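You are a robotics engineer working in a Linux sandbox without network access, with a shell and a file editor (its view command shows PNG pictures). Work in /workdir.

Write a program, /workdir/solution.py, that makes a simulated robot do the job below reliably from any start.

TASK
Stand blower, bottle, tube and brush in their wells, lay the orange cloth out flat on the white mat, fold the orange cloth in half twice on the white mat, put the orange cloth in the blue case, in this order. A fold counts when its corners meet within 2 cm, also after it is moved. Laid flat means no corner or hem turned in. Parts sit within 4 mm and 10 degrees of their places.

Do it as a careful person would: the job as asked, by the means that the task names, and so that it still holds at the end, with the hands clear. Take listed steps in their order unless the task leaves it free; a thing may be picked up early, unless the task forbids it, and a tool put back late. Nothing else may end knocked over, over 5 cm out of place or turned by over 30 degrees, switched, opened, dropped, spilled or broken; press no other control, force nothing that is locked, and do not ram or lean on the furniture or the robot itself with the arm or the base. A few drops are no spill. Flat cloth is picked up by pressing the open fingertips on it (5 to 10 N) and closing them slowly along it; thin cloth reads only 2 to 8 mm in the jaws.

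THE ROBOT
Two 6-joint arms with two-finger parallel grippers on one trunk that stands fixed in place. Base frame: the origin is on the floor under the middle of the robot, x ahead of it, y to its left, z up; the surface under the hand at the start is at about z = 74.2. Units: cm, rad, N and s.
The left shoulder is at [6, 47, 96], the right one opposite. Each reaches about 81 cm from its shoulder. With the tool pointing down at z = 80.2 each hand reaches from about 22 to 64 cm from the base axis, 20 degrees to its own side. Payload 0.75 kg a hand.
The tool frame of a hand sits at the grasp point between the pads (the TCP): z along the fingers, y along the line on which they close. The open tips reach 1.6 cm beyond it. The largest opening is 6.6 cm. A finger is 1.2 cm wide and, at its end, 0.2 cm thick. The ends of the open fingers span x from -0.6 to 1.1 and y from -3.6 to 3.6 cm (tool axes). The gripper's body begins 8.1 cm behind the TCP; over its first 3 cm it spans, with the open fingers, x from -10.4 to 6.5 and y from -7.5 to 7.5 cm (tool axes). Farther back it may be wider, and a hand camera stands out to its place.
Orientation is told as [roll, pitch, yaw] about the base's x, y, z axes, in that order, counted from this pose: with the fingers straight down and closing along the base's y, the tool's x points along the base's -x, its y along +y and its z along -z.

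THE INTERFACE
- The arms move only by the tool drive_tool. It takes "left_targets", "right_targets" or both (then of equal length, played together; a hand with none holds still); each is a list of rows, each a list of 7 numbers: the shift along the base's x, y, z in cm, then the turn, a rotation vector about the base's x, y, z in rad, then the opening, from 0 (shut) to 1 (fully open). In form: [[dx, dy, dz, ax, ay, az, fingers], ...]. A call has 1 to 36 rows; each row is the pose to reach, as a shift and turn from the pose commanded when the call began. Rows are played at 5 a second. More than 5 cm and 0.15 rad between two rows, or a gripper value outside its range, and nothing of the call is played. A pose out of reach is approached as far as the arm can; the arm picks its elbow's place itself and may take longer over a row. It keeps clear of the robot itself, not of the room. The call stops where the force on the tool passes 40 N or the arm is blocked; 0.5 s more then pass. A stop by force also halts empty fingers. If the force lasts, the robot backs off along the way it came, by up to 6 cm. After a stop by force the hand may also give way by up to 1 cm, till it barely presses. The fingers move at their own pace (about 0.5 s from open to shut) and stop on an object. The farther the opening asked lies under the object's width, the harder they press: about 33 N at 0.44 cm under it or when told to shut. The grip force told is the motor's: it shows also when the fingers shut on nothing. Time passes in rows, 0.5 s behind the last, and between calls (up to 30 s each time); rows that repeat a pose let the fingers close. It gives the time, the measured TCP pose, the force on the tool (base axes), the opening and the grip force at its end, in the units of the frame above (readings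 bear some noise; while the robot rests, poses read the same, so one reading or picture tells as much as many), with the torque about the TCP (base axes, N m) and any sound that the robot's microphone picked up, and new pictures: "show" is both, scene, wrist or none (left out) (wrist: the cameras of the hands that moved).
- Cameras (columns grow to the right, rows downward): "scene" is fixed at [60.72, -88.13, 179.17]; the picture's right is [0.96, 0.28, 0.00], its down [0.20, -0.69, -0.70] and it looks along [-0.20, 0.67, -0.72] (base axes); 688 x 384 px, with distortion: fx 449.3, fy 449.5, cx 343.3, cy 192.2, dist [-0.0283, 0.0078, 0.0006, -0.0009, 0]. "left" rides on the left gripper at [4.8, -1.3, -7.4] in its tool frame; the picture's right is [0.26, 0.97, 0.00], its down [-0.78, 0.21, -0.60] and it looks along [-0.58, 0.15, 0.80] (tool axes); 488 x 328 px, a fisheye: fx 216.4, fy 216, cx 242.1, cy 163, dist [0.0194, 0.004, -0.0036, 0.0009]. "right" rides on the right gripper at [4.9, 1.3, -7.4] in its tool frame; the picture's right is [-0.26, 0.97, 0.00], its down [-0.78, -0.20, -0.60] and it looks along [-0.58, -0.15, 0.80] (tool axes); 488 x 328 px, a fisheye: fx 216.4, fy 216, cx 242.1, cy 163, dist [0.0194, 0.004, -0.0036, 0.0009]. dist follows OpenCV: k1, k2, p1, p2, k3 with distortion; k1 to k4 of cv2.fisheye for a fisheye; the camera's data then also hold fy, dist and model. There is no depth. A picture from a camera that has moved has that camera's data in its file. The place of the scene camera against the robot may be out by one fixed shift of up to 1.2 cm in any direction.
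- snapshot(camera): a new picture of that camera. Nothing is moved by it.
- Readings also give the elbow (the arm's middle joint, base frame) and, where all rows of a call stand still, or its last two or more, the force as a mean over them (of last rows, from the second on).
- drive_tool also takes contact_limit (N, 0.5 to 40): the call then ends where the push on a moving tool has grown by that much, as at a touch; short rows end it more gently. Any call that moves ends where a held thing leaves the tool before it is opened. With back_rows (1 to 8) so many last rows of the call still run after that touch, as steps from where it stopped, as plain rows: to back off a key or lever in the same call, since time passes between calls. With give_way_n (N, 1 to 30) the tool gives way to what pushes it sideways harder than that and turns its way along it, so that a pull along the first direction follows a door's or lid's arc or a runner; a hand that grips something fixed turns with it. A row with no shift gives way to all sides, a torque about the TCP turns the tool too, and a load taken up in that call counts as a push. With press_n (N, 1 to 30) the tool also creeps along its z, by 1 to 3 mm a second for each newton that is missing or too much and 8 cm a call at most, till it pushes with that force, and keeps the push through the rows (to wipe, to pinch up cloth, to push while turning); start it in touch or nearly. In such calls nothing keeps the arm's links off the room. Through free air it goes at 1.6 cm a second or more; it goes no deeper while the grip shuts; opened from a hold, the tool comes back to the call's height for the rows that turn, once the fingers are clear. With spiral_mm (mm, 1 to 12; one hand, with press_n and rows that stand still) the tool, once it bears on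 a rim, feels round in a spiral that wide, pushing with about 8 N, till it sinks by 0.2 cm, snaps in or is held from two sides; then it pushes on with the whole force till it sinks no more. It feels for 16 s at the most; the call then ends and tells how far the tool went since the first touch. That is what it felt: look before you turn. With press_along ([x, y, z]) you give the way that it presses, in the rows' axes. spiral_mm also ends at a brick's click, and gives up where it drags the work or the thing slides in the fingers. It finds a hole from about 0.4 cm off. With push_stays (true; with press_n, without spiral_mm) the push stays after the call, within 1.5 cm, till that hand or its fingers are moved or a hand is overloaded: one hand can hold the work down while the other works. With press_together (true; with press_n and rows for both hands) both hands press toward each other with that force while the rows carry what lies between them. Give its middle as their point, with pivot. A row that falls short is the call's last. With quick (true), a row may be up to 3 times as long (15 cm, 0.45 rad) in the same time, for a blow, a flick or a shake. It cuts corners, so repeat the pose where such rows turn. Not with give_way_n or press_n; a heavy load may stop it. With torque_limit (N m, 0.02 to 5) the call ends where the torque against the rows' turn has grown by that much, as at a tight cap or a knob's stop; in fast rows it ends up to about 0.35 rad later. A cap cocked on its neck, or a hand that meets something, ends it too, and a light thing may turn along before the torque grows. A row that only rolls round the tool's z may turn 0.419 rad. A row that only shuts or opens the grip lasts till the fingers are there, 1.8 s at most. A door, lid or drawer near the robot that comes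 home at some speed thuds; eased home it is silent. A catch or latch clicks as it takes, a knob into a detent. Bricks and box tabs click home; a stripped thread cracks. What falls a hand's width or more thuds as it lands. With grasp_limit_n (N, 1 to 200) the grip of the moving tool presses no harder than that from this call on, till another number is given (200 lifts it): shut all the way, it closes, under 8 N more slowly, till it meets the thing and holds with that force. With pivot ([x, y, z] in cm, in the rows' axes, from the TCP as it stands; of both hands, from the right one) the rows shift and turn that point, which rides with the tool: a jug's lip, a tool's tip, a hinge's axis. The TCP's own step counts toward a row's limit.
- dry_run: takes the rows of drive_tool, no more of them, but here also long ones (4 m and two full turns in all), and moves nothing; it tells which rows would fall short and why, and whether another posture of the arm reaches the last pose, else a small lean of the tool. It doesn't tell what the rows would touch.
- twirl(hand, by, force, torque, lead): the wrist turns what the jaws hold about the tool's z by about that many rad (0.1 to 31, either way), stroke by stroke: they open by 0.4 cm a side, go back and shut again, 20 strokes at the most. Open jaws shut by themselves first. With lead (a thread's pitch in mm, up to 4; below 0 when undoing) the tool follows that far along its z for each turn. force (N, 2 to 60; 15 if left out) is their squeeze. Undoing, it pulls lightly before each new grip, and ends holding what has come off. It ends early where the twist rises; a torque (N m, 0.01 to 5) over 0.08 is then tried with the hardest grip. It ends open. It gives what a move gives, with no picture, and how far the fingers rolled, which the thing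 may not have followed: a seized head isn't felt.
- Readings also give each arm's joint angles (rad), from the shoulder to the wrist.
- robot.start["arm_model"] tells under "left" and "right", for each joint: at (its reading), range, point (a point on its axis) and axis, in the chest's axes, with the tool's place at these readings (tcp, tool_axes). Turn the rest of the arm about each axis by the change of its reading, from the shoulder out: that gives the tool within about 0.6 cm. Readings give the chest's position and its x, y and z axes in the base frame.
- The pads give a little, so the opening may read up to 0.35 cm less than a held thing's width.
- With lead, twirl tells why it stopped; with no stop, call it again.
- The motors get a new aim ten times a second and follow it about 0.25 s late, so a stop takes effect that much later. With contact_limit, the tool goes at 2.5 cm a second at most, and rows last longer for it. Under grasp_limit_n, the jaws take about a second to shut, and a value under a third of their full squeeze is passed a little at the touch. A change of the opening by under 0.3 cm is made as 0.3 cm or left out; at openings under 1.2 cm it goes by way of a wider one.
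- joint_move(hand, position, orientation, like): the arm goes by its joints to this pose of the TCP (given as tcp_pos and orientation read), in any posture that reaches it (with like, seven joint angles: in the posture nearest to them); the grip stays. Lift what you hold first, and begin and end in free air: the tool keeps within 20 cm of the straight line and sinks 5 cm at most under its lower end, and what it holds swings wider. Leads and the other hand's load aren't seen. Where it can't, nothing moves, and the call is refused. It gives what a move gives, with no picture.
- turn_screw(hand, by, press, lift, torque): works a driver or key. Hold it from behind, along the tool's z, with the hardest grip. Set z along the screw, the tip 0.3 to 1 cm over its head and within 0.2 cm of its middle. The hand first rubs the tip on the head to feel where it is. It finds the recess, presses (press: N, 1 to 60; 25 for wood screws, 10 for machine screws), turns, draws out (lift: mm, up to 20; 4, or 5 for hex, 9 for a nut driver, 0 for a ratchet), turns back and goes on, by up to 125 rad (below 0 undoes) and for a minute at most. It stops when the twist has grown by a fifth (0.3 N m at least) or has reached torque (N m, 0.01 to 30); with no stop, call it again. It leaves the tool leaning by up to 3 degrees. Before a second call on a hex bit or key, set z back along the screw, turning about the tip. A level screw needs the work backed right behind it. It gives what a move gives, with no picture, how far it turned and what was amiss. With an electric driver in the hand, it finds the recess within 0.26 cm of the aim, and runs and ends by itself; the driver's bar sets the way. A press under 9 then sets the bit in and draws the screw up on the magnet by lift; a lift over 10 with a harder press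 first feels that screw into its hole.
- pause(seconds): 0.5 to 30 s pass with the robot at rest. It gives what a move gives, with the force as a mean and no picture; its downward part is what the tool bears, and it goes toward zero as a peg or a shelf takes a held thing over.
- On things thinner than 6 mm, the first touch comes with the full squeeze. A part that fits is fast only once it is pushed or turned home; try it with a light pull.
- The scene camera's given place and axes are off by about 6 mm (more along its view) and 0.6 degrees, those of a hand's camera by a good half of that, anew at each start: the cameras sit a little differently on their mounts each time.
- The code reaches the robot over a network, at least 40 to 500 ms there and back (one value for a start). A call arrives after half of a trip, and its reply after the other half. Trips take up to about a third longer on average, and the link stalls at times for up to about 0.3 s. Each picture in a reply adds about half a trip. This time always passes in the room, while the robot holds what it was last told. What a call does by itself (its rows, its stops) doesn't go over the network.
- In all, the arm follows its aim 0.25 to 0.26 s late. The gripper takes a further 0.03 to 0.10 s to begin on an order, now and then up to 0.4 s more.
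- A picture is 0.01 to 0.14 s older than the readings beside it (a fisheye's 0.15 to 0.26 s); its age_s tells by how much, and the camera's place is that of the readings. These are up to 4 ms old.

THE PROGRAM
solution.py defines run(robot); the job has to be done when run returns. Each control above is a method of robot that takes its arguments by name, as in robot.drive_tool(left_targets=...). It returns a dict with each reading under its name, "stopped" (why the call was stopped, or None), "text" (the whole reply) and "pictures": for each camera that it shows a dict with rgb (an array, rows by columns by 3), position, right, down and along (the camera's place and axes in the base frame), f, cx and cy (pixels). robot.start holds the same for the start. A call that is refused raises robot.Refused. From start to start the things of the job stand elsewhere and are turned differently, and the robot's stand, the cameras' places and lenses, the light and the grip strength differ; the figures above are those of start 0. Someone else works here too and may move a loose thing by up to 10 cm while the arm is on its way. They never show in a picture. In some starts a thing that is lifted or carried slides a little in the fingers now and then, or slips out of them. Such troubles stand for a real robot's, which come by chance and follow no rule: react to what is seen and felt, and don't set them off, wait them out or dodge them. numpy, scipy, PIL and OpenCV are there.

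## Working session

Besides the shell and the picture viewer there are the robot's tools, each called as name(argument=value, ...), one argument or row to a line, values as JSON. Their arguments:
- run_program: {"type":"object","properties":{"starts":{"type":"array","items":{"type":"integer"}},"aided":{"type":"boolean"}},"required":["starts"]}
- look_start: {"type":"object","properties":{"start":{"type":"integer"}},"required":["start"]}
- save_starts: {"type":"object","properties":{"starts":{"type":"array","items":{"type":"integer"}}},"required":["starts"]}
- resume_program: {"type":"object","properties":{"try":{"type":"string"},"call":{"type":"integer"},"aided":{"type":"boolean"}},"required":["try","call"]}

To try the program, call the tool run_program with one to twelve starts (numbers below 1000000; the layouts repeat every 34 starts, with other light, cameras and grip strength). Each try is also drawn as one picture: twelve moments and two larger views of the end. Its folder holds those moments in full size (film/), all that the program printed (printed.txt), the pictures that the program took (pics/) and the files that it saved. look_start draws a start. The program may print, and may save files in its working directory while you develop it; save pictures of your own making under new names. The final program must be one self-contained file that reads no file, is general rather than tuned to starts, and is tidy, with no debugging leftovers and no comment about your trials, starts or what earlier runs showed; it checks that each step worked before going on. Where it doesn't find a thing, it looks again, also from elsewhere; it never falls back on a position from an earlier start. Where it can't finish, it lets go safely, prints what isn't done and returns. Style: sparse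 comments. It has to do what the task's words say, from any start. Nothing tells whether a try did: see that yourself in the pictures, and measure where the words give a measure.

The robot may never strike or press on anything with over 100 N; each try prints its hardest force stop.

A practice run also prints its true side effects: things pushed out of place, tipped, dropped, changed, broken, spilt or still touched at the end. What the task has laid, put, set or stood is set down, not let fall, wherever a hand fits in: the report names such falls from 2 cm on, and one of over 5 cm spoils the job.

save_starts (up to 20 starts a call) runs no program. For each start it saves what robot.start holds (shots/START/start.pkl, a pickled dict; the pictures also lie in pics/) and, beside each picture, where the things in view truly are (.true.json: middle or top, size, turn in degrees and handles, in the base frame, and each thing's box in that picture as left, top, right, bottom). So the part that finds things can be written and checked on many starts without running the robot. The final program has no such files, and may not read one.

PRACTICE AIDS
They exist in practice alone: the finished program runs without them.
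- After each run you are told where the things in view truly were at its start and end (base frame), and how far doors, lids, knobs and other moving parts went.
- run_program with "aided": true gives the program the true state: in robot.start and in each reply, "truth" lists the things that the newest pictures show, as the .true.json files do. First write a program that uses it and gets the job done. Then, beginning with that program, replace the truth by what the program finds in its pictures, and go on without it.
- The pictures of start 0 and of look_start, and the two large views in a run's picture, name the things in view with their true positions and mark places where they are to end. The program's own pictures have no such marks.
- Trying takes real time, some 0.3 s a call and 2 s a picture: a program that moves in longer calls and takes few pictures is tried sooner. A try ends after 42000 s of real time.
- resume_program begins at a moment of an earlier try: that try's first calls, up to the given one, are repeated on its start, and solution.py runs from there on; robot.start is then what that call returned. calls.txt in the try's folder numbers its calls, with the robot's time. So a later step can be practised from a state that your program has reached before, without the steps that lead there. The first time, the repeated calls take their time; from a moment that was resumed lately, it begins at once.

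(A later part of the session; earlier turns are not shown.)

```bash
cd /workdir; grep -n "STEP uncurl" -B9 -A62 runs/285_start216/log.txt | cut -c1-230 | grep -v "  down \|closing\|  ends\|  on "; cat z5.py | head -30
```

```text
160-SEEN 6 663.3 area 835 True (0.98, 75.9) 0:0.76*3 1:0.78*0 2:0.41 3:0.70*2
161-   shape 0 [28.95 28.83 28.8  29.02] [ 0.49  0.18  0.89 -0.16] 0.18 CALL [364]
162-   true mid [38.42  0.6 ] 0:(14.3 -15.0 0.1) 1:(14.7 13.3 1.7) 2:(-14.1 15.3 0.1) 3:(-15.0 -13.7 0.1) pairs [28.35 28.91 29.01 29.33 41.53 40.17] [] top 75.9
163-RISE [ 13.45 -15.52] 0.0 true [ 0.25 -0.08  0.1 ]
164-RISE [14.62 13.3 ] 1.17 true [-0.52 -0.6   1.7 ]
165-RISE [-15.52 -14.31] 0.0 true [-0.08  0.01  0.1 ]
166-RISE [-14.57  14.55] 0.0 true [-0.13  0.15  0.1 ]
167-  blunt [0.31 0.23 0.85 0.12]
168:STEP uncurl
171-  ironed   0:(13.7 -15.6 0.1) 1:(14.3 13.1 1.4) 2:(-14.7 14.7 0.1) 3:(-15.6 -14.3 0.1) max 41.5 [2.32, 6.6] R (-8.1 -39.2 26.7) L (13.4 12.9 4.9) top 75.6 [46.8, -24.5]
174-  pinched mid [38.69  0.3 ] 0:(14.0 -14.9 0.1) 1:(15.0 12.2 0.9) 2:(-14.0 15.9 0.1) 3:(-15.2 -13.3 0.1) pairs [27.13 29.25 29.22 29.24 41.62 39.53] [(0.0, 18.6)] top 75.6
175-  crimped  0:(13.6 -15.8 0.1) 1:(14.5 12.0 1.1) 2:(-14.4 14.9 0.1) 3:(-15.5 -14.2 0.1) max 41.6 [3.59, 6.6] R (-8.1 -39.2 26.7) L (13.7 11.5 5.9) top 75.3 [46.8, -24.5]
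176-SEEN 7 720.2 area 834 True (0.97, 75.3) 0:0.82*3 1:0.82*0 2:0.28*1 3:0.76*2
177-   shape 0 [28.9  28.41 29.22 29.2 ] [ 0.52  0.18  1.19 -0.  ] 0.49 CALL [399]
178-   true mid [38.59  0.45] 0:(14.0 -15.0 0.1) 1:(14.9 12.8 1.1) 2:(-14.0 15.7 0.1) 3:(-15.1 -13.4 0.1) pairs [27.83 29.06 29.12 29.14 41.55 39.84] [] top 75.3
179-RISE [ 13.37 -15.63] 0.02 true [ 0.23 -0.17  0.1 ]
180-RISE [14.64 12.53] 0.54 true [-0.14 -0.53  1.1 ]
181-RISE [-15.47 -14.19] 0.0 true [-0.03 -0.01  0.1 ]
182-RISE [-14.31  14.69] 0.0 true [-0.09  0.21  0.1 ]
183-  blunt [0.26 0.26 0.66 0.14]
184-STEP first_fold
187-  pinched mid [38.79  0.37] 0:(12.1 -15.6 0.1) 1:(13.5 13.2 1.2) 2:(-11.9 15.9 0.1) 3:(-13.6 -13.6 0.1) pairs [28.75 25.58 29.55 25.88 39.66 38.06] [(0.25, 14.8), (0.25, 14.7)] top 76.2
188-  middle 13.3 13.5
189-  middle 13.0 13.1
190-  hung     0:(-13.8 24.7 4.1) 1:(14.6 22.1 4.4) 2:(15.5 23.2 3.8) 3:(-13.3 26.5 5.5) max 29.3 [0.25, 0.25] R (-11.5 24.7 17.5) L (13.2 24.0 17.2) top 92.9 [46.8, -24.5]
191-  laid     0:(-13.2 8.8 0.1) 1:(14.8 6.1 0.1) 2:(16.5 8.7 0.1) 3:(-12.6 9.0 0.3) max 29.7 [0.25, 0.25] R (-11.0 -3.5 1.5) L (13.2 -3.7 1.4) top 77.6 [46.8, -24.5]
192-SEEN 8 769.8 area 409 True (0.51, 75.7) 0:0.65 1:0.72 2:0.83*2 3:0.87*0
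193-   shape 1 [28.99 14.05 29.71 13.92] [-0.04  0.06  0.51  0.54] 0.27 CALL [424]
194-   true mid [40.44  9.32] 0:(-14.6 0.8 0.1) 1:(13.4 -2.0 0.1) 2:(15.2 0.2 0.1) 3:(-14.0 1.0 0.3) pairs [28.14  2.84 29.21  0.66 29.81 27.56] [] top 75.7
195-STEP crease
200-  HALF     0:(-13.1 8.9 0.1) 1:(14.8 6.2 0.1) 2:(16.5 8.4 0.1) 3:(-12.5 9.1 0.3) max 29.6 [6.6, 3.96] R (11.8 -4.8 5.0) L (-8.6 37.0 26.4) top 75.4 [46.8, -24.5]
201-  creased 4
202-SEEN 9 810.5 area 419 True (0.5, 75.4) 0:0.76 1:0.69 2:0.89*2 3:0.67*0
203-   shape 1 [29.42 14.3  29.37 14.32] [0.2  0.38 0.38 0.35] 0.25 CALL [447]
204-   true mid [40.47  9.37] 0:(-14.5 0.8 0.1) 1:(13.4 -2.0 0.1) 2:(15.1 0.2 0.1) 3:(-13.9 0.9 0.3) pairs [28.03  2.78 29.01  0.66 29.6  27.45] [] top 75.4
205-STEP slide
208-  shoved   0:(-5.4 8.0 0.1) 1:(22.5 4.9 -0.1) 2:(24.2 6.9 -0.1) 3:(-4.6 8.1 0.3) max 29.6 [0.0, 6.55] R (-8.4 -39.1 26.4) L (17.2 -0.8 0.5) top 75.3 [46.8, -24.5]
210-SEEN 10 833.1 area 422 True (0.51, 75.4) 0:0.80 1:0.49 2:0.16*2 3:0.82*0
211-   shape 1 [29.59 14.43 29.37 14.31] [0.38 0.32 0.63 0.17] 0.38 CALL [458]
212-   true mid [48.17  8.37] 0:(-14.5 0.8 0.1) 1:(13.4 -2.0 -0.1) 2:(15.0 0.2 -0.1) 3:(-13.8 0.9 0.3) pairs [28.04  2.64 28.81  0.73 29.51 27.36] [] top 75.4
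213-STEP second_fold
216-  pinched mid [47.92  8.12] 0:(-14.4 1.2 0.1) 1:(13.4 -1.9 -0.1) 2:(15.1 0.2 -0.1) 3:(-14.2 0.5 0.3) pairs [27.97  2.7  29.3   0.75 29.52 27.71] [(0.53, 4.3)] top 75.5
217-  pinched  0:(-5.5 8.1 0.1) 1:(22.3 5.0 -0.1) 2:(24.0 7.1 -0.1) 3:(-5.3 7.4 0.3) max 29.5 [6.6, 0.53] R (-3.7 -4.5 0.5) L (-3.7 8.9 16.2) top 75.5 [46.8, -24.5]
218-NEAR arms 0.34 second_fold take_end go move
219-  mid      0:(-5.2 8.3 0.8) 1:(22.3 5.0 -0.1) 2:(24.0 7.1 -0.1) 3:(-4.9 7.8 0.9) max 29.2 [5.61, 0.25] R (-3.8 -4.2 2.4) L (-1.9 1.8 2.2) top 77.3 [46.8, -24.5]
220-  shut     0:(-5.0 8.2 2.6) 1:(22.2 5.1 -0.1) 2:(23.8 7.1 -0.1) 3:(-4.9 7.7 2.6) max 28.9 [0.25, 0.25] R (-3.8 -4.2 2.4) L (-3.5 6.4 0.8) top 77.3 [46.8, -24.5]
221-  along 12.68
222-  span 10.53
223-  back     0:(-11.4 10.3 5.0) 1:(12.9 9.9 0.1) 2:(14.2 12.1 0.1) 3:(-11.2 10.0 5.1) max 26.1 [0.25, 0.25] R (-11.5 -2.3 3.2) L (-11.7 8.5 3.0) top 79.3 [46.8, -24.5]
224-  HELD [ 0.69  0.11 -2.52  1.02 -0.07 -2.5 ] apart 0.37 0.25
225-  top_     0:(1.1 10.2 9.3) 1:(12.9 9.9 0.1) 2:(14.2 12.1 0.1) 3:(1.3 10.1 9.5) max 16.1 [0.25, 0.25] R (1.0 -2.1 7.7) L (1.2 8.2 7.7) top 84.1 [46.8, -24.5]
226-  seen [14.14 11.89] [16.11 -1.62]
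227-  down_    0:(10.7 11.6 3.4) 1:(12.9 9.8 0.1) 2:(14.2 12.0 0.2) 3:(10.9 11.5 3.7) max 4.8 [0.25, 0.25] R (12.9 -0.6 1.9) L (10.7 9.7 1.8) top 78.3 [46.8, -24.5]
228-  FOLDED   0:(13.5 11.9 0.7) 1:(12.9 9.8 0.1) 2:(14.3 12.0 0.1) 3:(14.2 11.9 0.3) max 2.6 [3.45, 3.47] R (17.1 -0.5 8.4) L (15.4 10.1 8.0) top 76.2 [46.8, -24.5]
229-  case [ 32.62 -32.32  -0.     0.08] 0.75
230-SEEN 11 898.0 area 214 True (0.26, 76.2) 0:0.69 1:0.80 2:0.88*2 3:0.77
import sys,glob,re
import numpy as np
def P(l): return np.array([[float(x) for x in m.split()] for m in re.findall(r'\d:\(([^)]*)\)',l)])
def H(l): return [np.array([float(x) for x in m.split()]) for m in re.findall(r'[RL] \(([^)]*)\)',l)]
F=lambda v:'(%4.1f %4.1f %4.1f)'%tuple(v)
for d in sorted(sum([glob.glob(f'runs/{a}*') for a in sys.argv[1:]],[])):
    L=open(d+'/log.txt').read().split('\n')
    for i,l in enumerate(L):
        if l.startswith('  laid') and L[i-1].startswith('  hung') or l.startswith('  laid') and L[i-2].startswith('  hung'):
            h=[x for x in L[i-2:i] if x.startswith('  hung')][0]
            q=P([y for y in L[:i] if y.startswith('   true')][-1]); p=P(l); g=P(h); R,Lh=H(h)
            if len(q)<4 or len(p)<4 or len(g)<4: continue
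            fl,nl,fr,nr=[np.argmax(q[:,:2]@w) for w in ((1,1),(-1,1),(1,-1),(-1,-1))]
            print(d[14:],'FL',fl,'z%.1f'%q[fl,2],'hung',F(g[fl]-Lh+(0,0,17.5)),F(g[nl]-Lh+(0,0,17.5)),'laid',F(p[fl]-p[nl]),'T' if (p[fl]-p[nl])[:2].sum()<-3 else ' ','| FR z%.1f'%q[fr,2],'hung',F(g[fr]-R+(0,0,17.5)),F(g[nr]-R+(0,0,17.5)),'laid',F(p[fr]-p[nr]),'T' if (p[fr]-p[nr])[:2]@(-1,1)<-3 else ' ')
```

```bash
cd /workdir; cat > z8.py <<'E'
import sys,glob,re
import numpy as np
np.set_printoptions(precision=2,suppress=True,linewidth=200)
def P(l): return np.array([[float(x) for x in m.split()] for m in re.findall(r'\d:\(([^)]*)\)',l)])
def H(l): return [np.array([float(x) for x in m.split()]) for m in re.findall(r'[RL] \(([^)]*)\)',l)]
A=lambda s:np.array([float(x) for x in s.split()])
rows=[];out=[]
for d in sorted(sum([glob.glob(f'runs/{a}*') for a in sys.argv[1:]],[])):
    L=open(d+'/log.txt').read().split('\n')
    for i,l in enumerate(L):
        if l.startswith('  blunt') and all(x.startswith('RISE') for x in L[i-4:i]):
            b=A(re.search(r'\[(.*)\]',l)[1]); sh=[x for x in L[:i] if x.startswith('   shape')][-1]; sides,dents=[A(x) for x in re.findall(r'\[([^\]]*)\]',sh)[:2]]
            R={}
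            for k,x in zip((1,2,0,3),L[i-4:i]):
                m=re.match(r'RISE \[.*?\] (\S+) true \[(.*?)\]',x)
                if m: R[k]=(k,float(m[1]),b[k],dents[k],*A(m[2])); rows.append(R[k])
            if L[i+1].startswith('STEP first_fold') and 2 in R and 1 in R:
                nxt=L[i+2:i+16]; h=[x for x in nxt if x.startswith('  hung')]; la=[x for x in nxt if x.startswith('  laid')]
                if not la: continue
                q=P([y for y in L[:i] if y.startswith('   true')][-1]); p=P(la[0]); g=P(h[0]); Rh,Lh=H(h[0])
                fl,nl,fr,nr=[np.argmax(q[:,:2]@w) for w in ((1,1),(-1,1),(1,-1),(-1,-1))]
                out.append((R[2][1]+.5*R[2][2],d[5:8]+d[14:],'FL',np.array(R[2][1:]),'hung %.1f'%(g[fl]-Lh)[1],'T' if (p[fl]-p[nl])[:2].sum()<-3 else ' ','| FR',np.array(R[1][1:]),'T' if (p[fr]-p[nr])[:2]@(-1,1)<-3 else ' ',sides))
rows=np.array(rows); rows=rows[(rows[:,2]<1.2)&(rows[:,6]>.35)]
for cols in ([1],[1,2],[1,3],[1,2,3]):
    X=np.c_[rows[:,cols],np.ones(len(rows))]; w=np.linalg.lstsq(X,rows[:,6],rcond=None)[0]; print(cols,w,np.std(X@w-rows[:,6]),len(rows))
for r in sorted(out,key=lambda r:r[0]): print('%.2f'%r[0],*r[1:])
E
python3 z8.py 284 285; python3 z5.py 246 267 284 285 | awk '{print $1,$4,$6,$7,$8,$9,($0 ~ /T \|/)?"T":""}' | sort -k2 | tail -32 | tr '\n' ';'
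```

```text
[1] [0.93 0.28] 0.15908210343334714 176
[1, 2] [0.82 0.39 0.18] 0.14303395457805101 176
[1, 3] [0.86 0.15 0.25] 0.15196391234055098 176
[1, 2, 3] [ 0.82  0.39 -0.    0.18] 0.14302945166203737 176
0.17 284211 FL [0.   0.35 0.4  0.24 0.27 0.1 ] hung 0.2   | FR [0.   0.41 0.47 0.16 0.21 0.3 ]   [28.67 28.92 29.4  28.96]
0.18 285220 FL [ 0.    0.36  0.4  -0.1   0.09  0.1 ] hung -0.9   | FR [ 0.39  0.3   0.36 -0.12 -0.01  0.7 ]   [29.53 29.22 29.37 29.25]
0.18 284207 FL [ 0.    0.37  0.79  0.19 -0.16  0.1 ] hung 0.0   | FR [ 0.05  0.28  0.13  0.06 -0.18  0.1 ]   [28.22 29.32 29.52 28.96]
0.18 284208 FL [ 0.02  0.33  0.52 -0.19  0.1   0.3 ] hung -0.6   | FR [ 0.5   0.65  1.05 -0.61 -0.11  0.1 ]   [29.34 28.33 29.16 28.57]
0.18 285213 FL [ 0.13  0.11  0.07 -0.14  0.35  0.4 ] hung -0.1   | FR [ 0.52  0.33  0.41 -0.07 -0.16  0.7 ]   [28.9  28.73 29.39 28.98]
0.19 285219 FL [ 0.07  0.24  0.26  0.03 -0.12  0.4 ] hung -1.2   | FR [ 0.72  0.46  0.61 -0.17  0.14  1.  ]   [29.18 29.1  28.82 28.88]
0.20 284202 FL [ 0.    0.39  0.4   0.24 -0.18  0.1 ] hung -0.3   | FR [ 0.46  0.2  -0.04  0.13 -0.24  0.7 ]   [28.36 28.36 29.12 29.  ]
0.20 285221 FL [ 0.    0.4   0.6  -0.09  0.17  0.2 ] hung -1.8   | FR [ 0.38  0.26  0.18 -0.02 -0.05  0.6 ]   [28.9  28.91 29.52 29.36]
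0.21 285219 FL [ 0.    0.43  0.7  -0.36 -0.11  0.4 ] hung 0.6   | FR [ 0.47  0.5   0.44 -0.12  0.22  0.8 ]   [29.29 28.88 29.37 29.18]
0.22 285215 FL [ 0.    0.44  0.37 -0.07 -0.08  0.1 ] hung 0.6   | FR [ 0.07  0.2   0.28  0.27 -0.1   0.4 ]   [28.99 29.15 29.05 28.87]
0.24 284206 FL [0.04 0.39 0.68 0.09 0.24 0.1 ] hung 0.0   | FR [ 0.    0.42  0.89 -0.05 -0.16  0.1 ]   [28.76 28.87 29.48 29.29]
0.24 285223 FL [ 0.    0.49  0.64 -0.09 -0.07  0.1 ] hung 0.9   | FR [ 0.    0.34  0.08 -0.13 -0.19  0.1 ]   [28.92 29.13 29.66 29.09]
0.26 284204 FL [ 0.    0.51  0.23 -0.16  0.16  0.1 ] hung -1.2   | FR [ 0.07  0.24  0.44  0.17 -0.01  0.1 ]   [28.5  28.61 29.29 29.04]
0.28 284205 FL [ 0.    0.55  0.58  0.12 -0.09  0.1 ] hung -0.9   | FR [0.46 0.34 0.17 0.   0.1  0.8 ]   [28.62 29.38 29.33 29.02]
0.29 284206 FL [ 0.    0.58  0.69 -0.06  0.28  0.1 ] hung -1.6   | FR [ 0.13  0.28  0.55  0.08 -0.08  0.1 ]   [29.21 28.25 28.83 29.09]
0.29 284209 FL [ 0.    0.59  0.48  0.1  -0.13  0.1 ] hung 0.0   | FR [ 0.07  0.37  0.3   0.11 -0.05  0.1 ]   [29.46 28.98 29.1  28.82]
0.29 284210 FL [ 0.    0.59  0.61  0.32 -0.14  0.1 ] hung 0.3   | FR [0.17 0.33 0.29 0.16 0.01 0.2 ]   [28.21 28.73 29.47 28.83]
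0.30 284200 FL [ 0.    0.61  0.91 -0.26 -0.26  0.1 ] hung -0.9   | FR [ 0.51  0.35  0.79 -0.14 -0.19  0.8 ]   [29.07 29.12 29.47 28.91]
0.31 285219 FL [ 0.    0.62  0.64  0.03 -0.36  0.3 ] hung -2.0   | FR [ 0.84  0.46  0.61 -0.42 -0.04  1.1 ]   [28.72 28.64 29.22 29.23]
0.35 284206 FL [ 0.13  0.44  0.54  0.41 -0.07  0.1 ] hung -0.7   | FR [ 0.01  0.22  0.1   0.05 -0.32  0.1 ]   [28.72 29.1  28.78 28.5 ]
0.36 285212 FL [0.25 0.23 0.02 0.25 0.01 0.5 ] hung -1.9   | FR [ 0.12  0.34  0.18 -0.21 -0.29  0.1 ]   [29.   28.06 29.43 29.08]
0.38 285218 FL [ 0.24  0.28  0.29 -0.06 -0.    0.4 ] hung -2.5   | FR [ 0.    0.19  0.45  0.18 -0.16  0.1 ]   [29.1  29.4  29.27 28.41]
0.40 284200 FL [ 0.04  0.72  0.61 -0.2  -0.53  0.1 ] hung -1.6   | FR [ 0.54  0.17  0.01  0.11 -0.18  0.8 ]   [29.07 28.5  29.01 29.  ]
0.40 285222 FL [ 0.29  0.22  0.29 -0.07  0.15  0.6 ] hung -0.2   | FR [ 0.    0.25  0.26  0.18 -0.22  0.1 ]   [29.07 29.29 29.15 28.75]
0.41 284202 FL [ 0.2   0.41  0.18 -0.14  0.03  0.4 ] hung -1.3 T | FR [ 0.47  0.14 -0.02  0.26 -0.25  0.7 ]   [28.96 28.19 28.89 29.27]
0.41 285214 FL [ 0.14  0.54  0.67 -0.25 -0.1   0.1 ] hung -0.3   | FR [ 0.28  0.23  0.09  0.16 -0.    0.5 ]   [28.75 28.39 29.26 29.06]
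0.45 284201 FL [0.29 0.32 0.45 0.32 0.37 0.3 ] hung -0.5   | FR [ 0.    0.2   0.29  0.42 -0.02  0.1 ]   [29.25 28.8  28.93 28.2 ]
0.52 284208 FL [ 0.42  0.19 -0.18  0.07  0.12  0.6 ] hung -1.3   | FR [ 0.38  0.13  0.29 -0.06 -0.43  0.5 ]   [28.66 28.17 28.97 28.32]
0.57 284208 FL [ 0.38  0.39  0.47 -0.27 -0.04  0.7 ] hung -1.2   | FR [ 0.35  0.53  0.73 -0.62 -0.32  0.1 ]   [28.78 28.75 29.35 29.02]
0.66 284204 FL [ 0.5   0.32  0.5   0.03 -0.15  0.7 ] hung -0.9   | FR [ 0.2   0.2   0.24  0.01 -0.18  0.4 ]   [29.04 29.18 29.48 29.19]
0.70 285213 FL [ 0.51  0.37  0.49 -0.12 -0.03  0.9 ] hung -0.4   | FR [ 0.99  0.73  1.14 -0.83 -0.1   1.3 ]   [29.41 28.96 29.4  29.55]
0.72 284208 FL [ 0.54  0.35  0.4  -0.34  0.44  0.4 ] hung -0.4   | FR [ 0.21  0.07  0.04  0.41 -0.33  0.3 ]   [28.64 27.98 29.77 28.83]
0.84 285217 FL [ 0.51  0.66  0.35 -0.28 -0.09  0.1 ] hung 0.9   | FR [ 0.    0.21  0.24  0.04 -0.33  0.1 ]   [29.4  28.56 28.74 29.38]
0.86 285213 FL [ 0.68  0.36  0.4  -0.39  0.25  1.  ] hung -1.0   | FR [ 0.31  0.37  0.83 -0.    0.05  0.6 ]   [28.79 28.55 29.55 28.64]
0.87 285216 FL [ 0.54  0.66  1.19 -0.14 -0.53  1.1 ] hung -1.9 T | FR [ 0.02  0.26  0.18  0.23 -0.17  0.1 ]   [28.9  28.41 29.22 29.2 ]
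221 z0.2 ( 2.6 -1.8 4.7) ;208 z0.3 ( 1.2 -0.6 4.2) ;201 z0.3 ( 2.4 -0.5 4.1) ;219 z0.3 ( 2.4 -2.0 4.5) ;218 z0.4 ( 1.2 -2.5 4.5) ;202 z0.4 ( 1.3 -1.3 4.3) T;208 z0.4 ( 2.1 -0.4 4.5) ;219 z0.4 ( 2.1 0.6 4.5) ;135 z0.4 ( 2.3 -0.2 4.3) ;213 z0.4 ( 2.6 -0.1 4.5) ;219 z0.4 ( 2.9 -1.2 4.5) ;212 z0.5 ( 2.3 -1.9 4.1) ;139 z0.5 ( 3.7 0.7 4.6) ;208 z0.6 ( 2.3 -1.3 4.4) ;222 z0.6 ( 2.5 -0.2 4.4) ;208 z0.7 ( 1.2 -1.2 4.5) ;204 z0.7 ( 2.1 -0.9 4.3) ;200 z0.7 ( 2.4 -0.5 4.5) ;128 z0.9 ( 1.6 -0.7 4.5) ;213 z0.9 ( 2.3 -0.4 4.4) ;213 z1.0 ( 2.3 -1.0 4.8) ;147 z1.0 ( 2.7 0.7 4.6) ;216 z1.1 ( 1.4 -1.9 4.7) T;128 z1.1 ( 1.4 -2.1 4.6) ;136 z1.1 ( 1.9 -0.7 4.8) ;206 z1.1 ( 2.0 -2.1 4.9) T;147 z1.2 ( 1.1 -0.8 5.1) T;132 z1.2 ( 2.8 -0.2 4.6) ;203 z1.3 ( 1.1 -1.9 4.7) T;134 z1.4 ( 2.4 -1.3 4.8) ;133 z2.0 ( 0.5 -2.0 5.1) T;137 z2.0 ( 1.3 -1.5 4.7) T;
```

```bash
cd /workdir; cat > z9.py <<'E'
from lib import *
import sys,glob,re
np.set_printoptions(precision=2,suppress=True,linewidth=220)
def P(l): return np.array([[float(x) for x in m.split()] for m in re.findall(r'\d:\(([^)]*)\)',l)])
def H(l): return [np.array([float(x) for x in m.split()]) for m in re.findall(r'[RL] \(([^)]*)\)',l)]
rows=[]
for d in sorted(sum([glob.glob(f'runs/{a}*') for a in sys.argv[1:]],[])):
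    L=open(d+'/log.txt').read().split('\n')
    for i,l in enumerate(L):
        if l.startswith('  FOLDED'):
            g=lambda t:[x for x in L[:i] if x.startswith(t)][-1]
            sh,dn,fo,pi,mid=g('  shut '),g('  down_'),l,g('  pinched  '),g('  mid  ')
            p=P(sh); k=np.argsort(p[:,0]); n=sorted(k[:2],key=lambda j:P(pi)[j,2]); f=k[2:]
            nt=load(d+'/note%02d'%int(g('SEEN').split()[1])); o=Outline(nt['views'],nt['centre']); h=Folded(o); m=nt['mat']; own=m.local(nt['own']); nl=m.local(h.near_left); fl=m.local(h.far_left)
            seen=[float(x) for x in re.search(r'\[([^\]]*)\]',g('  seen'))[1].split()]
            Ls,Ld=H(sh)[1],H(dn)[1]
            r=dict(name=d[5:8]+d[14:],out=P(fo)[n,0].mean()-Ld[0],outy=P(fo)[n,1].mean()-Ld[1],dx=P(fo)[n,0].mean()-P(fo)[f,0].max(),dy=P(fo)[n,1].mean()-P(fo)[f,1].max(),est=Ls[0]-nl[0],true0=Ls[0]-own[n,0].mean(),pin=Ls[0]-P(pi)[n,0].mean(),mid=Ls[0]-P(mid)[n,0].mean(),midz=P(mid)[n,2].mean(),
               z0=nt['own'][n,2].mean()-MAT_Z,split=own[n[1],0]-own[n[0],0],up=P(dn)[n,2].mean()-Ld[2],Lz=Ld[2],yaw=h.yaw,hand=Ld[0]-seen[0],seen=seen[0]-P(dn)[f,0].max(),farz=P(dn)[f,2].max(),spread=norm(P(fo)[:,None]-P(fo)).max())
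            if r['spread']<6: rows.append(r)
print(' '.join('%6s'%k for k in rows[0]))
for r in sorted(rows,key=lambda r:r['out']): print(' '.join('%6.2f'%v if k!='name' else v for k,v in r.items()))
y=np.array([r['out'] for r in rows]); print('sd',y.std())
for ks in (['est'],['true0'],['pin'],['mid'],['up'],['up','Lz'],['mid','midz'],['yaw'],['est','yaw']):
    X=np.array([[r[k] for k in ks]+[1] for r in rows]); w=np.linalg.lstsq(X,y,rcond=None)[0]; print(ks,w,np.std(X@w-y))
E
python3 z9.py 284 285
```

```text
  name    out   outy     dx     dy    est  true0    pin    mid   midz     z0  split     up     Lz    yaw   hand   seen   farz spread
284204   2.25   2.85  -0.65   0.65   1.97   1.20   1.45   0.90   1.55   0.65   1.20   0.95   1.90  -0.07  -3.32   0.42   0.40   1.39
285218   2.45   2.50  -0.95   0.10   2.32   1.70   1.70   1.50   0.85   0.15   1.00   1.00   2.10  -0.01  -3.57   0.17   0.20   1.08
285215   2.50   3.10  -0.90   0.70   1.93   1.35   1.60   1.40   1.00   0.35   0.70   1.10   1.80  -0.06  -3.67   0.27   0.60   1.64
284203   2.60   2.85  -0.40   0.45   2.22   1.65   1.85   1.70   1.15   0.25   1.10   1.30   1.90  -0.01  -3.12   0.12   0.10   3.01
284202   2.60   2.70  -0.80   0.30   2.18   1.75   2.15   1.80   0.95   0.45   0.70   1.30   2.00  -0.02  -3.18  -0.22   0.20   1.14
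285223   2.65   1.75   0.05  -0.85   1.90   0.70   1.15   0.60   0.95   0.70  -1.20   0.55   1.90  -0.03  -3.34   0.74   0.70   1.33
284202   2.75   2.15  -0.15  -0.25   1.90   1.45   1.75   1.15   1.50   0.60   0.90   1.35   1.80  -0.06  -2.79  -0.11   0.40   2.60
284205   2.75   2.00  -0.15  -0.40   2.28   1.85   2.25   1.90   0.90   0.20   0.90   1.75   1.90  -0.03  -2.94   0.04   0.30   0.87
285222   2.85   2.45  -0.45  -0.55   2.01   1.65   1.80   1.20   1.35   0.55   0.50   1.45   2.10  -0.04  -3.28  -0.02   0.10   1.73
284200   2.90   2.80   0.20   0.10   1.77   1.60   2.05   1.80   1.10   0.55   0.00   1.80   2.00  -0.06  -2.85   0.25   0.70   1.41
285219   2.95   2.45  -0.45   0.05   1.88   1.45   2.35   1.80   1.40   0.40   0.50   2.15   1.90  -0.09  -3.65   0.25   0.70   2.26
284208   3.00   1.60  -0.70  -0.40   2.22   1.85   1.75   1.65   0.35   0.35   0.90   1.50   1.80  -0.04  -3.44  -0.06   0.50   1.58
285219   3.00   2.60  -0.50  -0.10   2.13   1.85   2.95   2.55   1.65   0.25   0.10   2.85   1.80  -0.01  -3.52   0.02   0.70   2.56
284200   3.00   2.30   0.00  -0.50   2.02   1.65   2.05   1.55   1.10   0.25   0.30   1.60   2.10  -0.00  -2.94  -0.06   0.30   2.05
285221   3.10   2.60  -0.50  -0.10   2.00   1.70   2.05   1.65   1.20   0.30   0.00   1.85   2.00  -0.02  -3.25  -0.35   0.10   1.75
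285216   3.15   2.20  -0.45  -0.10   1.96   1.55   1.90   1.55   0.85   0.20   0.70   1.75   1.80  -0.04  -3.44  -0.06   0.20   2.61
285219   3.20   2.35  -0.40  -0.15   1.95   1.55   1.90   1.50   0.55   0.30  -0.50   1.30   2.10  -0.02  -3.26  -0.44   1.20   2.16
285217   3.25   2.15   0.35  -0.55   2.17   2.00   2.20   1.65   1.45   0.55   0.40   1.45   1.90  -0.02  -3.53   0.63   1.00   0.95
285220   3.25   2.70   0.35  -0.30   2.17   1.85   2.10   1.65   1.10   0.65   0.30   1.55   2.20  -0.04  -3.22   0.32   0.20   1.56
284207   3.30   1.95   0.60  -0.45   2.08   1.80   2.35   1.95   1.25   0.10   0.20   1.90   2.10  -0.02  -3.05   0.25   0.30   1.81
284211   3.35   1.50   0.45  -1.10   1.88   1.40   2.30   1.80   1.40   0.15   0.80   2.20   2.00  -0.02  -3.00   0.10   0.30   1.91
285212   3.35   2.70   0.45  -0.20   2.14   1.90   2.45   1.50   1.85   0.35   0.20   1.85   1.80   0.03  -3.00   0.10   0.20   1.14
284206   3.40   2.95   0.10   0.45   1.94   1.65   2.30   1.80   0.60   0.15  -0.50   2.35   1.80   0.04  -2.83  -0.47   0.30   1.90
284204   3.55   3.60   0.95   0.00   2.37   2.10   3.35   2.15   2.00   0.25   0.40   2.55   2.20   0.01  -2.33  -0.27   0.50   2.60
284209   3.85   2.00   0.95  -0.50   1.86   1.60   1.85   1.40   1.35   0.40   0.00   1.85   2.00   0.01  -3.00   0.30   1.00   1.64
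284206   3.95   2.85   0.45   0.95   1.93   1.75   2.40   1.85   2.00   0.45   0.70   2.65   1.80  -0.04  -3.30  -0.20   0.60   3.26
284201   4.00   2.25   1.20  -0.75   1.92   1.60   2.20   1.50   2.10   0.55   0.20   1.55   2.20  -0.06  -2.90   0.10   0.80   1.78
284206   4.10   2.30   0.70   0.00   1.89   1.50   2.45   1.40   2.25   0.35   1.00   2.80   1.80  -0.04  -3.03  -0.37   0.20   1.10
285214   4.25   1.65   1.15  -0.85   2.32   2.05   2.95   2.45   1.90   0.15   0.30   2.55   1.90   0.00  -3.39   0.29   0.70   1.98
284208   4.30   2.05   1.50  -0.55   2.10   1.80   2.65   2.25   1.25   0.30   0.60   2.50   1.80  -0.08  -2.94   0.14   0.60   2.20
284206   5.40   3.10   2.10   0.40   1.94   1.95   2.80   2.00   2.35   0.25  -0.10   2.90   2.10   0.01  -2.78  -0.52   0.30   3.54
sd 0.65980162881434
['est'] [-0.45  4.18] 0.6559799342199235
['true0'] [1.04 1.53] 0.5972729404971941
['pin'] [0.91 1.29] 0.5104863404376049
['mid'] [0.74 2.03] 0.5910483373402018
['up'] [0.82 1.78] 0.4430975611366939
['up', 'Lz'] [ 0.85  1.02 -0.27] 0.42099436320793177
['mid', 'midz'] [0.55 0.73 1.37] 0.4754353689050622
['yaw'] [5.26 3.4 ] 0.6405075148182081
['est', 'yaw'] [-0.94  7.04  5.37] 0.6254634059348092
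```

```bash
cd /workdir; grep -n "  case \[\|PACKED\|^STEP\|NEAR\|^lay\|^drape" runs/285_start214/log.txt | cut -c1-120 | head -50; sed -n 437,441p dev.py
```

```text
1:  case [ 41.77 -32.68   0.    -0.02] 1.0
19:  case [ 41.78 -32.71   0.    -0.  ] 1.0
27:PACKED blower 140.8
54:  case [ 41.77 -32.67   0.    -0.06] 1.0
62:PACKED bottle 259.9
80:  case [ 41.77 -32.85   0.01  -0.  ] 1.0
88:PACKED tube 346.7
106:  case [ 41.81 -32.61  -0.01  -0.04] 1.0
114:PACKED brush 431.2
119:STEP spread_once
120:drape 5 0 [-6.13 47.84] -2.53 -3.03
127:STEP spread_once
128:lay 4 0 0.08 False [0, 0] 0.24 -1.0 0
143:STEP spread_once
144:lay 1 0 0.03 False [1, 0] -0.6 1.0 0
153:STEP smooth
162:STEP smooth
171:STEP smooth
185:STEP uncurl
193:STEP smooth
207:STEP uncurl
220:STEP first_fold
231:STEP crease
242:STEP slide
250:STEP second_fold
255:NEAR arms 0.44 second_fold take_end go move
266:  case [ 41.89 -33.58   0.04   0.04] 0.72
270:STEP slide
275:  case [ 41.94 -33.61   0.04   0.05] 0.62
280:STEP stow
289:  case [ 41.97 -33.6    0.04  -0.06] 0.62
def tell(c,tag):
    if not truth(c,'cloth'): return log(f'  {tag:8}',[a.opening for a in c.arms])
    o=c.mat.centre
    log(f'  {tag:8}',' '.join('%d:(%.1f %.1f %.1f)'%(i,*p) for i,p in enumerate(cc(c)-o)),'max',round(float(pairs(c).max()),1),[a.opening for a in c.arms],'R (%.1f %.1f %.1f)'%tuple(c.right.tip-o),'L (%.1f %.1f %.1f)'%tuple(c.left.tip-o),'top',truth(c,'cloth')['top_z'],(b:=truth(c,'blower')) and b['centre'][:2])
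def corner_note(c,view,grid,p):
```

View /workdir/runs/285_start214/film.png

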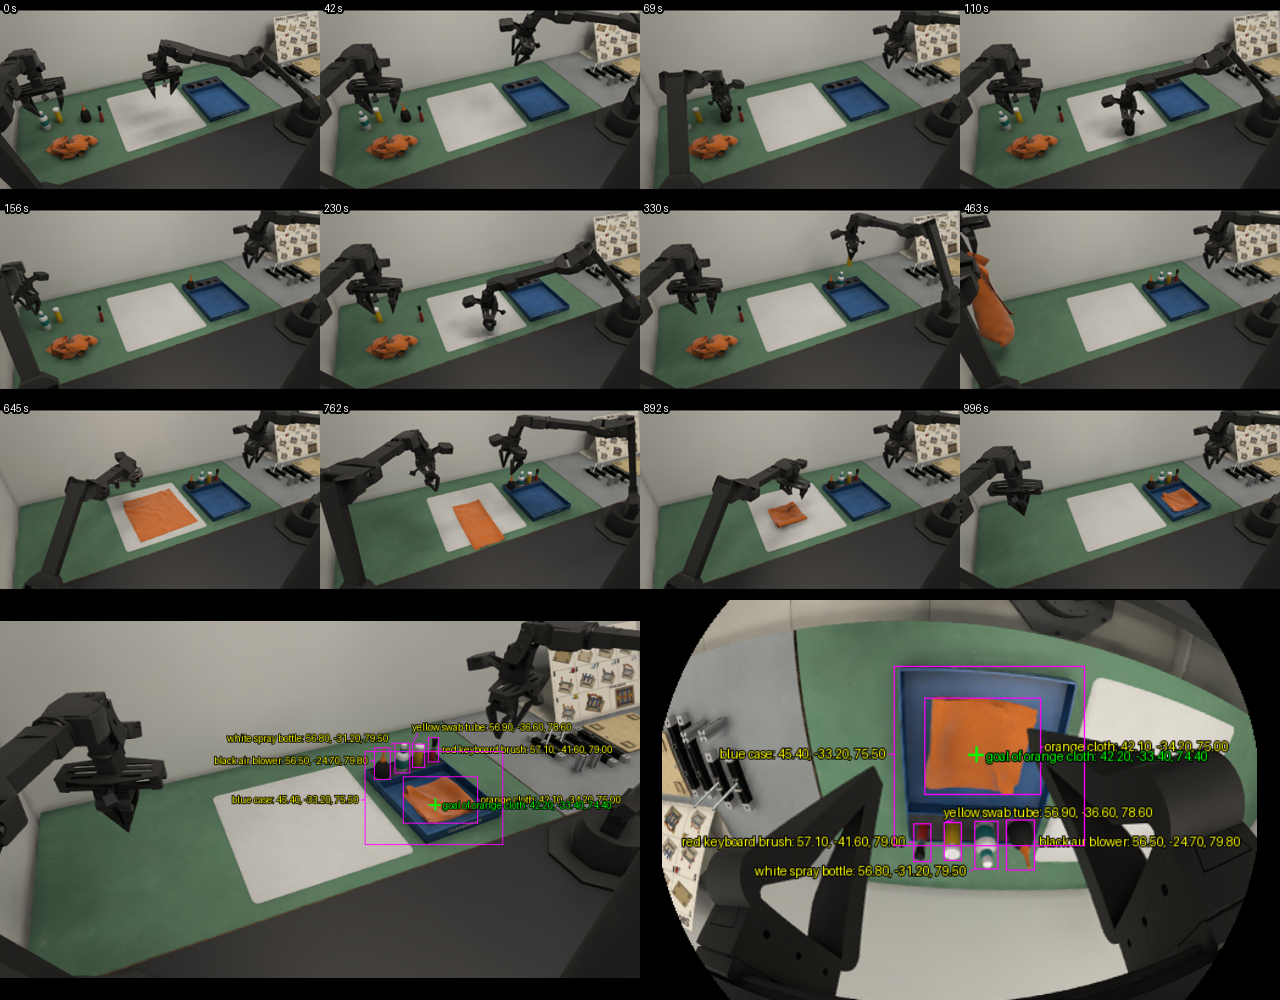

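```bash
cd /workdir; sed -n '/^class Case/,/def guess/p' src/c_things.py; cat > t56.py <<'E'
import lib,sys,glob,re
from lib import *
for n in ('tell','near','wide','held_log','rel','snap','rise_note','note','dump'): setattr(lib,n,lambda *a,**k:None)
LOG=[]
lib.log=lambda *a:LOG.append(a) if a[0] in('lay','drape','haul') else None
Outline.moved_in=lambda *a:False
Case.guess=staticmethod(lambda *a:None)
def stand(p):
    B=p[0]+HAND_BALLS[:,:3]@p[1].T; return (np.hypot(np.maximum(B[:,0]-STAND_X,0),np.maximum(B[:,2]-STAND_Z,0))-HAND_BALLS[:,3]).min()
def setq(a,q):
    c=a.rig; j=np.array(c.reading[a.name+'_joint angles']); j[JOINTS]=q; c.reading[a.name+'_joint angles']=j
def follow(c,paths,grips=None,rest=1,**k):
    who='.'.join([f.name for f in traceback.extract_stack()[-8:-1] if f.name not in('move','go','trace','draw','<module>','follow','along')][-2:])
    B=c.obstacles(); S=c.case.spheres(); N=len(next(iter(paths.values())))
    for i in range(N):
        for a,p in paths.items():
            q0=a.q; q=a.inverse(*p[i],q0,slack=True)
            if q is None: raise OutOfReach(who+str(p[i][0]))
            setq(a,q); P=p[i]; X=np.vstack([P[0]+HAND_CROSS@P[1].T,P[0]+P[1]@TIP]); op=FULL_OPEN*(a.grip+((grips or {}).get(a,a.grip)-a.grip)*(i+1)/N)
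            st=dict(jump=-np.abs(q-q0).max()*(not k.get('quick')),q4=q[4],stand=stand(P),items=hand_gap(P,op,B),case=hand_gap(P,op,S),wall=FAR_WALL-c.mat.local(X)[:,0].max(),side=SIDE_WALL-c.mat.local(X)[:,1].max(),table=X[:-1,2].min()-TABLE_Z)
            for n,v in st.items(): c.stats[n]=min(c.stats.get(n,(99,)),(round(float(v),2),a.name[0]+'.'+who))
        c.stats['arms']=min(c.stats.get('arms',(99,)),(round(float(arms_gap({a:paths[a][i] if a in paths else a.pose for a in c.arms})),1),who))
    for a,g in (grips or {}).items(): a.grip=g
Rig.follow=follow
def rises_from(c,poses,corners):
    if None in poses.values(): c.stats['noview']=(-1,''); return np.zeros(len(poses))
    c.move({arm: [pose] for arm, pose in poses.items()}, dict.fromkeys(poses, 1.0), step=3, rest=2); return np.ones(len(poses))*1.3
Spreader.rises_from=rises_from
def mock(d):
    c=restore(Job,None,d+'/packed'); c.stats={}
    c.call=lambda *a,**k:{'stopped':None}; c.look=lambda a:None; c.land=lambda *a:None; c.scene=lambda:None; c.holds_middle=lambda *a:True
    def bear(rows,*a,**k): follow(c,{a:[(a.pose[0]+s,a.pose[1]) for s,_ in r] for a,r in rows.items()},{a:r[-1][1] for a,r in rows.items()})
    c.bear_down=bear; c.corner_near=lambda a,p,*x:p
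    c.reading['left_opening']=c.reading['right_opening']=.5
    c.rises=np.zeros(4); c.strokes=np.zeros(6); c.refolds=0; c.held_line=c.left.shoulder; c.repeats=0
    return c
class F(Arm):
    @property
    def force(s):
        c=s.rig; h=abs(c.left.tip[1]-c.right.tip[1])/2
        return np.array([0,-s.side*12.*(h>c.taut),0])
LIM=dict(jump=-.45,q4=.05,stand=1,items=.5,case=0,wall=1,side=2,table=.5,arms=.5,noview=0)
def do(c,tag,f,o):
    c.stats={}; c.outline=o; c.cloth_at=o.centre; LOG.clear(); c.strokes=np.zeros(6); c.stale=0; c.repeats=0; e=''
    try:
        c.cloth_views(o.centre,37); f(o); c.cloth_views(c.cloth_at,37)
    except Trouble as x: e='FAIL '+str(x); [setq(a,a.inverse(*c.home(a))) for a in c.arms]
    out=[f'{k}={v[0]}({v[1]})' for k,v in c.stats.items() if v[0]<LIM[k]]
    if out or e: print(tag,c.mat.centre[:2].round(),f.__name__,LOG and LOG[0][:3],*out,e,flush=True)
if __name__=='__main__':
  for d in sorted(sum([glob.glob(f'runs/{a}*') for a in sys.argv[1:]],[])):
    c=mock(d); L=open(d+'/log.txt').read().split('\n'); k=None
    for a in c.arms: a.__class__=F
    for i,l in enumerate(L):
        if l.startswith('SEEN') and 'area' in l: k=int(l.split()[1])
        if l.startswith('STEP') and l.split()[1] in('spread_once','turn_over','unfold'):
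            pulls=[]
            for x in L[i+1:]:
                if x.startswith('SEEN'): break
                if x.startswith('   pull'): pulls.append(float(x.split()[2]))
            c.taut=pulls[-1]-.3 if pulls else 13
            n=load(d+'/note%02d'%k); do(c,d[14:]+':%d'%k,getattr(c,l.split()[1]),Outline(n['views'],n['centre']))
E
time timeout 500 python3 t56.py 285_start214 285_start221 285_start222
```

```text
class Case:
    """The case, in axes whose origin is the middle of its big compartment and whose x points to the wells."""

    FLOOR, FOAM, RIM = 74.4, 76.63, 77.0
    DEPTH = FOAM - FLOOR
    HALF, END = 11.2, 17.7
    WELLS = {"blower": (14.6, 8.04, 2.32), "bottle": (14.6, 1.86, 1.82), "tube": (14.6, -3.63, 1.33), "brush": (14.6, -8.62, 0.93)}

    def __init__(self, x, y, yaw, rise=0.0):
        self.place, self.yaw = np.array([x, y, yaw, rise]), yaw
        self.centre, self.R = np.array([x, y, rise]), rot(UP * yaw)

    def point(self, x, y, z):
        return self.centre + self.R @ np.array([x, y, z], float)

    def local(self, points):
        return (np.asarray(points) - self.centre) @ self.R

    def well(self, item):
        return self.point(*self.WELLS[item.name][:2], self.FLOOR)

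    def gap(self, points):
        """How far points lie outside the case, seen from above."""
        x, y, _ = np.moveaxis(self.local(points), -1, 0)
        return np.maximum(np.maximum(-x, np.abs(y)) - self.HALF, x - self.END) - 0.3

    def spheres(self):
        """Balls along the tops of the walls."""
        along, across = np.arange(-self.HALF, self.END, 0.8), np.arange(-self.HALF, self.HALF, 0.8)
        walls = [(x, y) for x in along for y in (-self.HALF, self.HALF)] + [(x, y) for y in across for x in (-self.HALF, self.HALF, self.END)]
        return np.array([[*self.point(x, y, self.RIM - 0.3), 0.3] for x, y in walls])

    @classmethod
    def guess(cls, view, mat):
214:1 [48.  1.] spread_once ('lay', 5, 0) case=-0.64(r.lay.bear) 
222:3 [39. 11.] spread_once ('lay', 1, 0) items=-1.63(r.lay.bear) case=-1.5(r.lay.bear) 
222:5 [39. 11.] spread_once ('lay', 2, 0) items=-1.65(r.lay.bear) case=-0.15(r.lay.bear) 
222:6 [39. 11.] spread_once ('lay', 2, 1) q4=-0.21(r.spread_once.lay) items=-2.21(r.spread_once.lay) case=-0.84(r.spread_once.lay) table=-1.01(r.spread_once.lay) FAIL spread_once.lay[53.58  8.62 76.64]
222:7 [39. 11.] spread_once ('lay', 2, 1) items=-1.41(r.lay.bear) case=-1.7(r.lay.bear) 
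real	0m8.826s
user	0m8.797s
sys	0m0.282s
```

```bash
cd /workdir; grep "^lay\|^drape\|pull\|^SEEN" runs/285_start222/log.txt | cut -c1-80 | head -50; cat > t57.py <<'E'
from t56 import *
import lib
np.set_printoptions(precision=2,suppress=True)
lib.log=lambda *a:print(*a)
d='runs/285_start222'; c=mock(d)
for a in c.arms: a.__class__=F
k0=Hang.keep_off
def ko(s,b,e): k0(s,b,e); print('aside',s.aside,s.half,e)
Hang.keep_off=ko
for k,t in ((3,13),(6,12)):
    c.taut=t;n=load(d+'/note%02d'%k); do(c,'x',c.spread_once,Outline(n['views'],n['centre']))
E
python3 t57.py
```

```text
SEEN 0 415.8 area 179 False (0.21, 79.5) 0:0.01 1:0.24*1 2:0.07 3:0.01 4:0.06*3 
drape 5 0 [-11.39  48.65] 2.4 -3.24
SEEN 1 454.7 area 301 True (0.37, 78.3) 0:0.11*3 1:0.15 2:0.85*1 3:0.08
lay 2 0 0.15 False [0, 0] 0.15 -1.0 0
   pull 11.25 11.23 3.1
   pull 11.85 11.82 2.2
   pull 12.45 12.4 0.15
   pull 13.05 12.88 3.25
   pull 13.65 13.45 6.9
   pull 14.25 13.99 10.25
SEEN 2 501.4 area 334 True (0.41, 77.7) 0:0.01 1:0.00*3 2:0.23 3:0.00 4:0.75*2 5
drape 4 0 [ 1.99 -8.72] 0.8 -1.64
SEEN 3 544.4 area 416 True (0.5, 76.4) 0:0.08 1:0.02 2:0.00*0
lay 1 0 0.03 False [0, 0] -0.41 1.0 0
SEEN 4 574.6 area 412 True (0.5, 76.6) 0:0.09 1:0.00*0
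drape 0 0 [-5.16 -9.38] 0.92 0.02
SEEN 5 617.1 area 444 True (0.53, 76.3) 0:0.05 1:0.00 2:0.01 3:0.00 4:0.00*0
lay 2 0 0.03 False [0, 2] -0.47 1.0 0
   pull 10.18 10.13 6.2
   pull 10.78 10.51 9.8
SEEN 6 666.1 area 347 True (0.42, 78.6) 0:0.36 1:0.66 2:0.55 3:0.00 4:0.00
lay 2 1 2.93 True [2, 0] 0.12 1.0 0
SEEN 7 707.4 area 692 True (0.81, 76.7) 0:0.68*2 1:0.02 2:0.77*0 3:0.25*1
lay 2 1 1.9 True [0, 3] -0.13 1.0 0
SEEN 8 743.8 area 676 True (0.77, 76.6) 0:0.03 1:0.53 2:0.04*0 3:0.30*1
lay 3 0 0.13 True [1, 1] 0.21 -1.0 1
SEEN 9 783.9 area 797 True (0.93, 76.0) 0:0.69*2 1:0.74*3 2:0.72*0 3:0.81*1
SEEN 10 801.3 area 819 True (0.95, 75.6) 0:0.65*2 1:0.58*3 2:0.44*0 3:0.74*1
SEEN 11 823.4 area 825 True (0.96, 75.2) 0:0.70*2 1:0.62*3 2:0.22*0 3:0.82*1
SEEN 12 852.4 area 787 True (0.93, 75.4) 0:0.71*2 1:0.86*3 2:0.36*0 3:0.87*1
SEEN 13 869.3 area 844 True (0.98, 75.0) 0:0.55*2 1:0.89*3 2:0.61*0 3:0.83*1
SEEN 14 915.3 area 407 True (0.5, 75.8) 0:0.83 1:0.87 2:0.52*0 3:0.81*3
SEEN 15 944.7 area 411 True (0.5, 75.7) 0:0.81 1:0.85 2:0.61*1 3:0.73*3
SEEN 16 965.5 area 411 True (0.52, 75.6) 0:0.86 1:0.78 2:0.39*1 3:0.69*3
SEEN 17 1025.1 area 215 True (0.26, 76.4) 0:0.80 1:0.64 2:0.46*1 3:0.57
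SEEN 18 1051.8 area 216 True (0.27, 76.3) 0:0.79 1:0.55 2:0.37*1 3:0.59
SEEN 19 1088.1 area 214 True (0.27, 75.9) 0:0.68 1:0.70 2:0.56*0 3:0.62
SEEN 20 1145.7 area 215 True (0.26, 75.9) 0:0.89 1:0.67 2:0.58*0 3:0.61
SEEN 21 1217.0 area 226 True (0.26, 76.1) 0:0.84 1:0.61 2:0.85 3:0.52*0
lay 1 0 0.030158603250673738 False [0, 0] -0.41012465724108704 1.0 0
  down [-0.   0.  -0.  74.7  0. ] [-0.  -0.  -0.  74.7  0. ]
  closing None [(0.5, 0.1), (0.5, 0.0)]
   pull 9.627261941064395 9.627551929178873 0.0
   pull 10.227261941064395 10.227518044504325 0.0
   pull 10.827261941064394 10.827240501268808 0.0
   pull 11.427261941064394 11.427216023161849 0.0
   pull 12.027261941064394 12.027193686587877 0.0
   pull 12.627261941064393 12.627172690242213 0.0
   pull 13.227261941064393 13.227152939723704 12.0
aside 3.0 12.727152939723704 17.0
x [39. 11.] spread_once [] items=-1.63(r.lay.bear) case=-1.5(r.lay.bear) 
lay 2 1 2.715576612933186 True [0, 0] 0.2432627590218983 1.0 0
  down [-0.   0.  -0.  74.7  0. ] [-0.  -0.   0.  74.7  0. ]
  closing None [(0.5, 0.1), (0.5, 0.0)]
aside 7.5 9.563173049482009 17.0
x [39. 11.] spread_once [] q4=-0.21(r.spread_once.lay) items=-2.21(r.spread_once.lay) case=-0.84(r.spread_once.lay) table=-1.01(r.spread_once.lay) FAIL spread_once.lay[53.58  8.62 76.64]
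```

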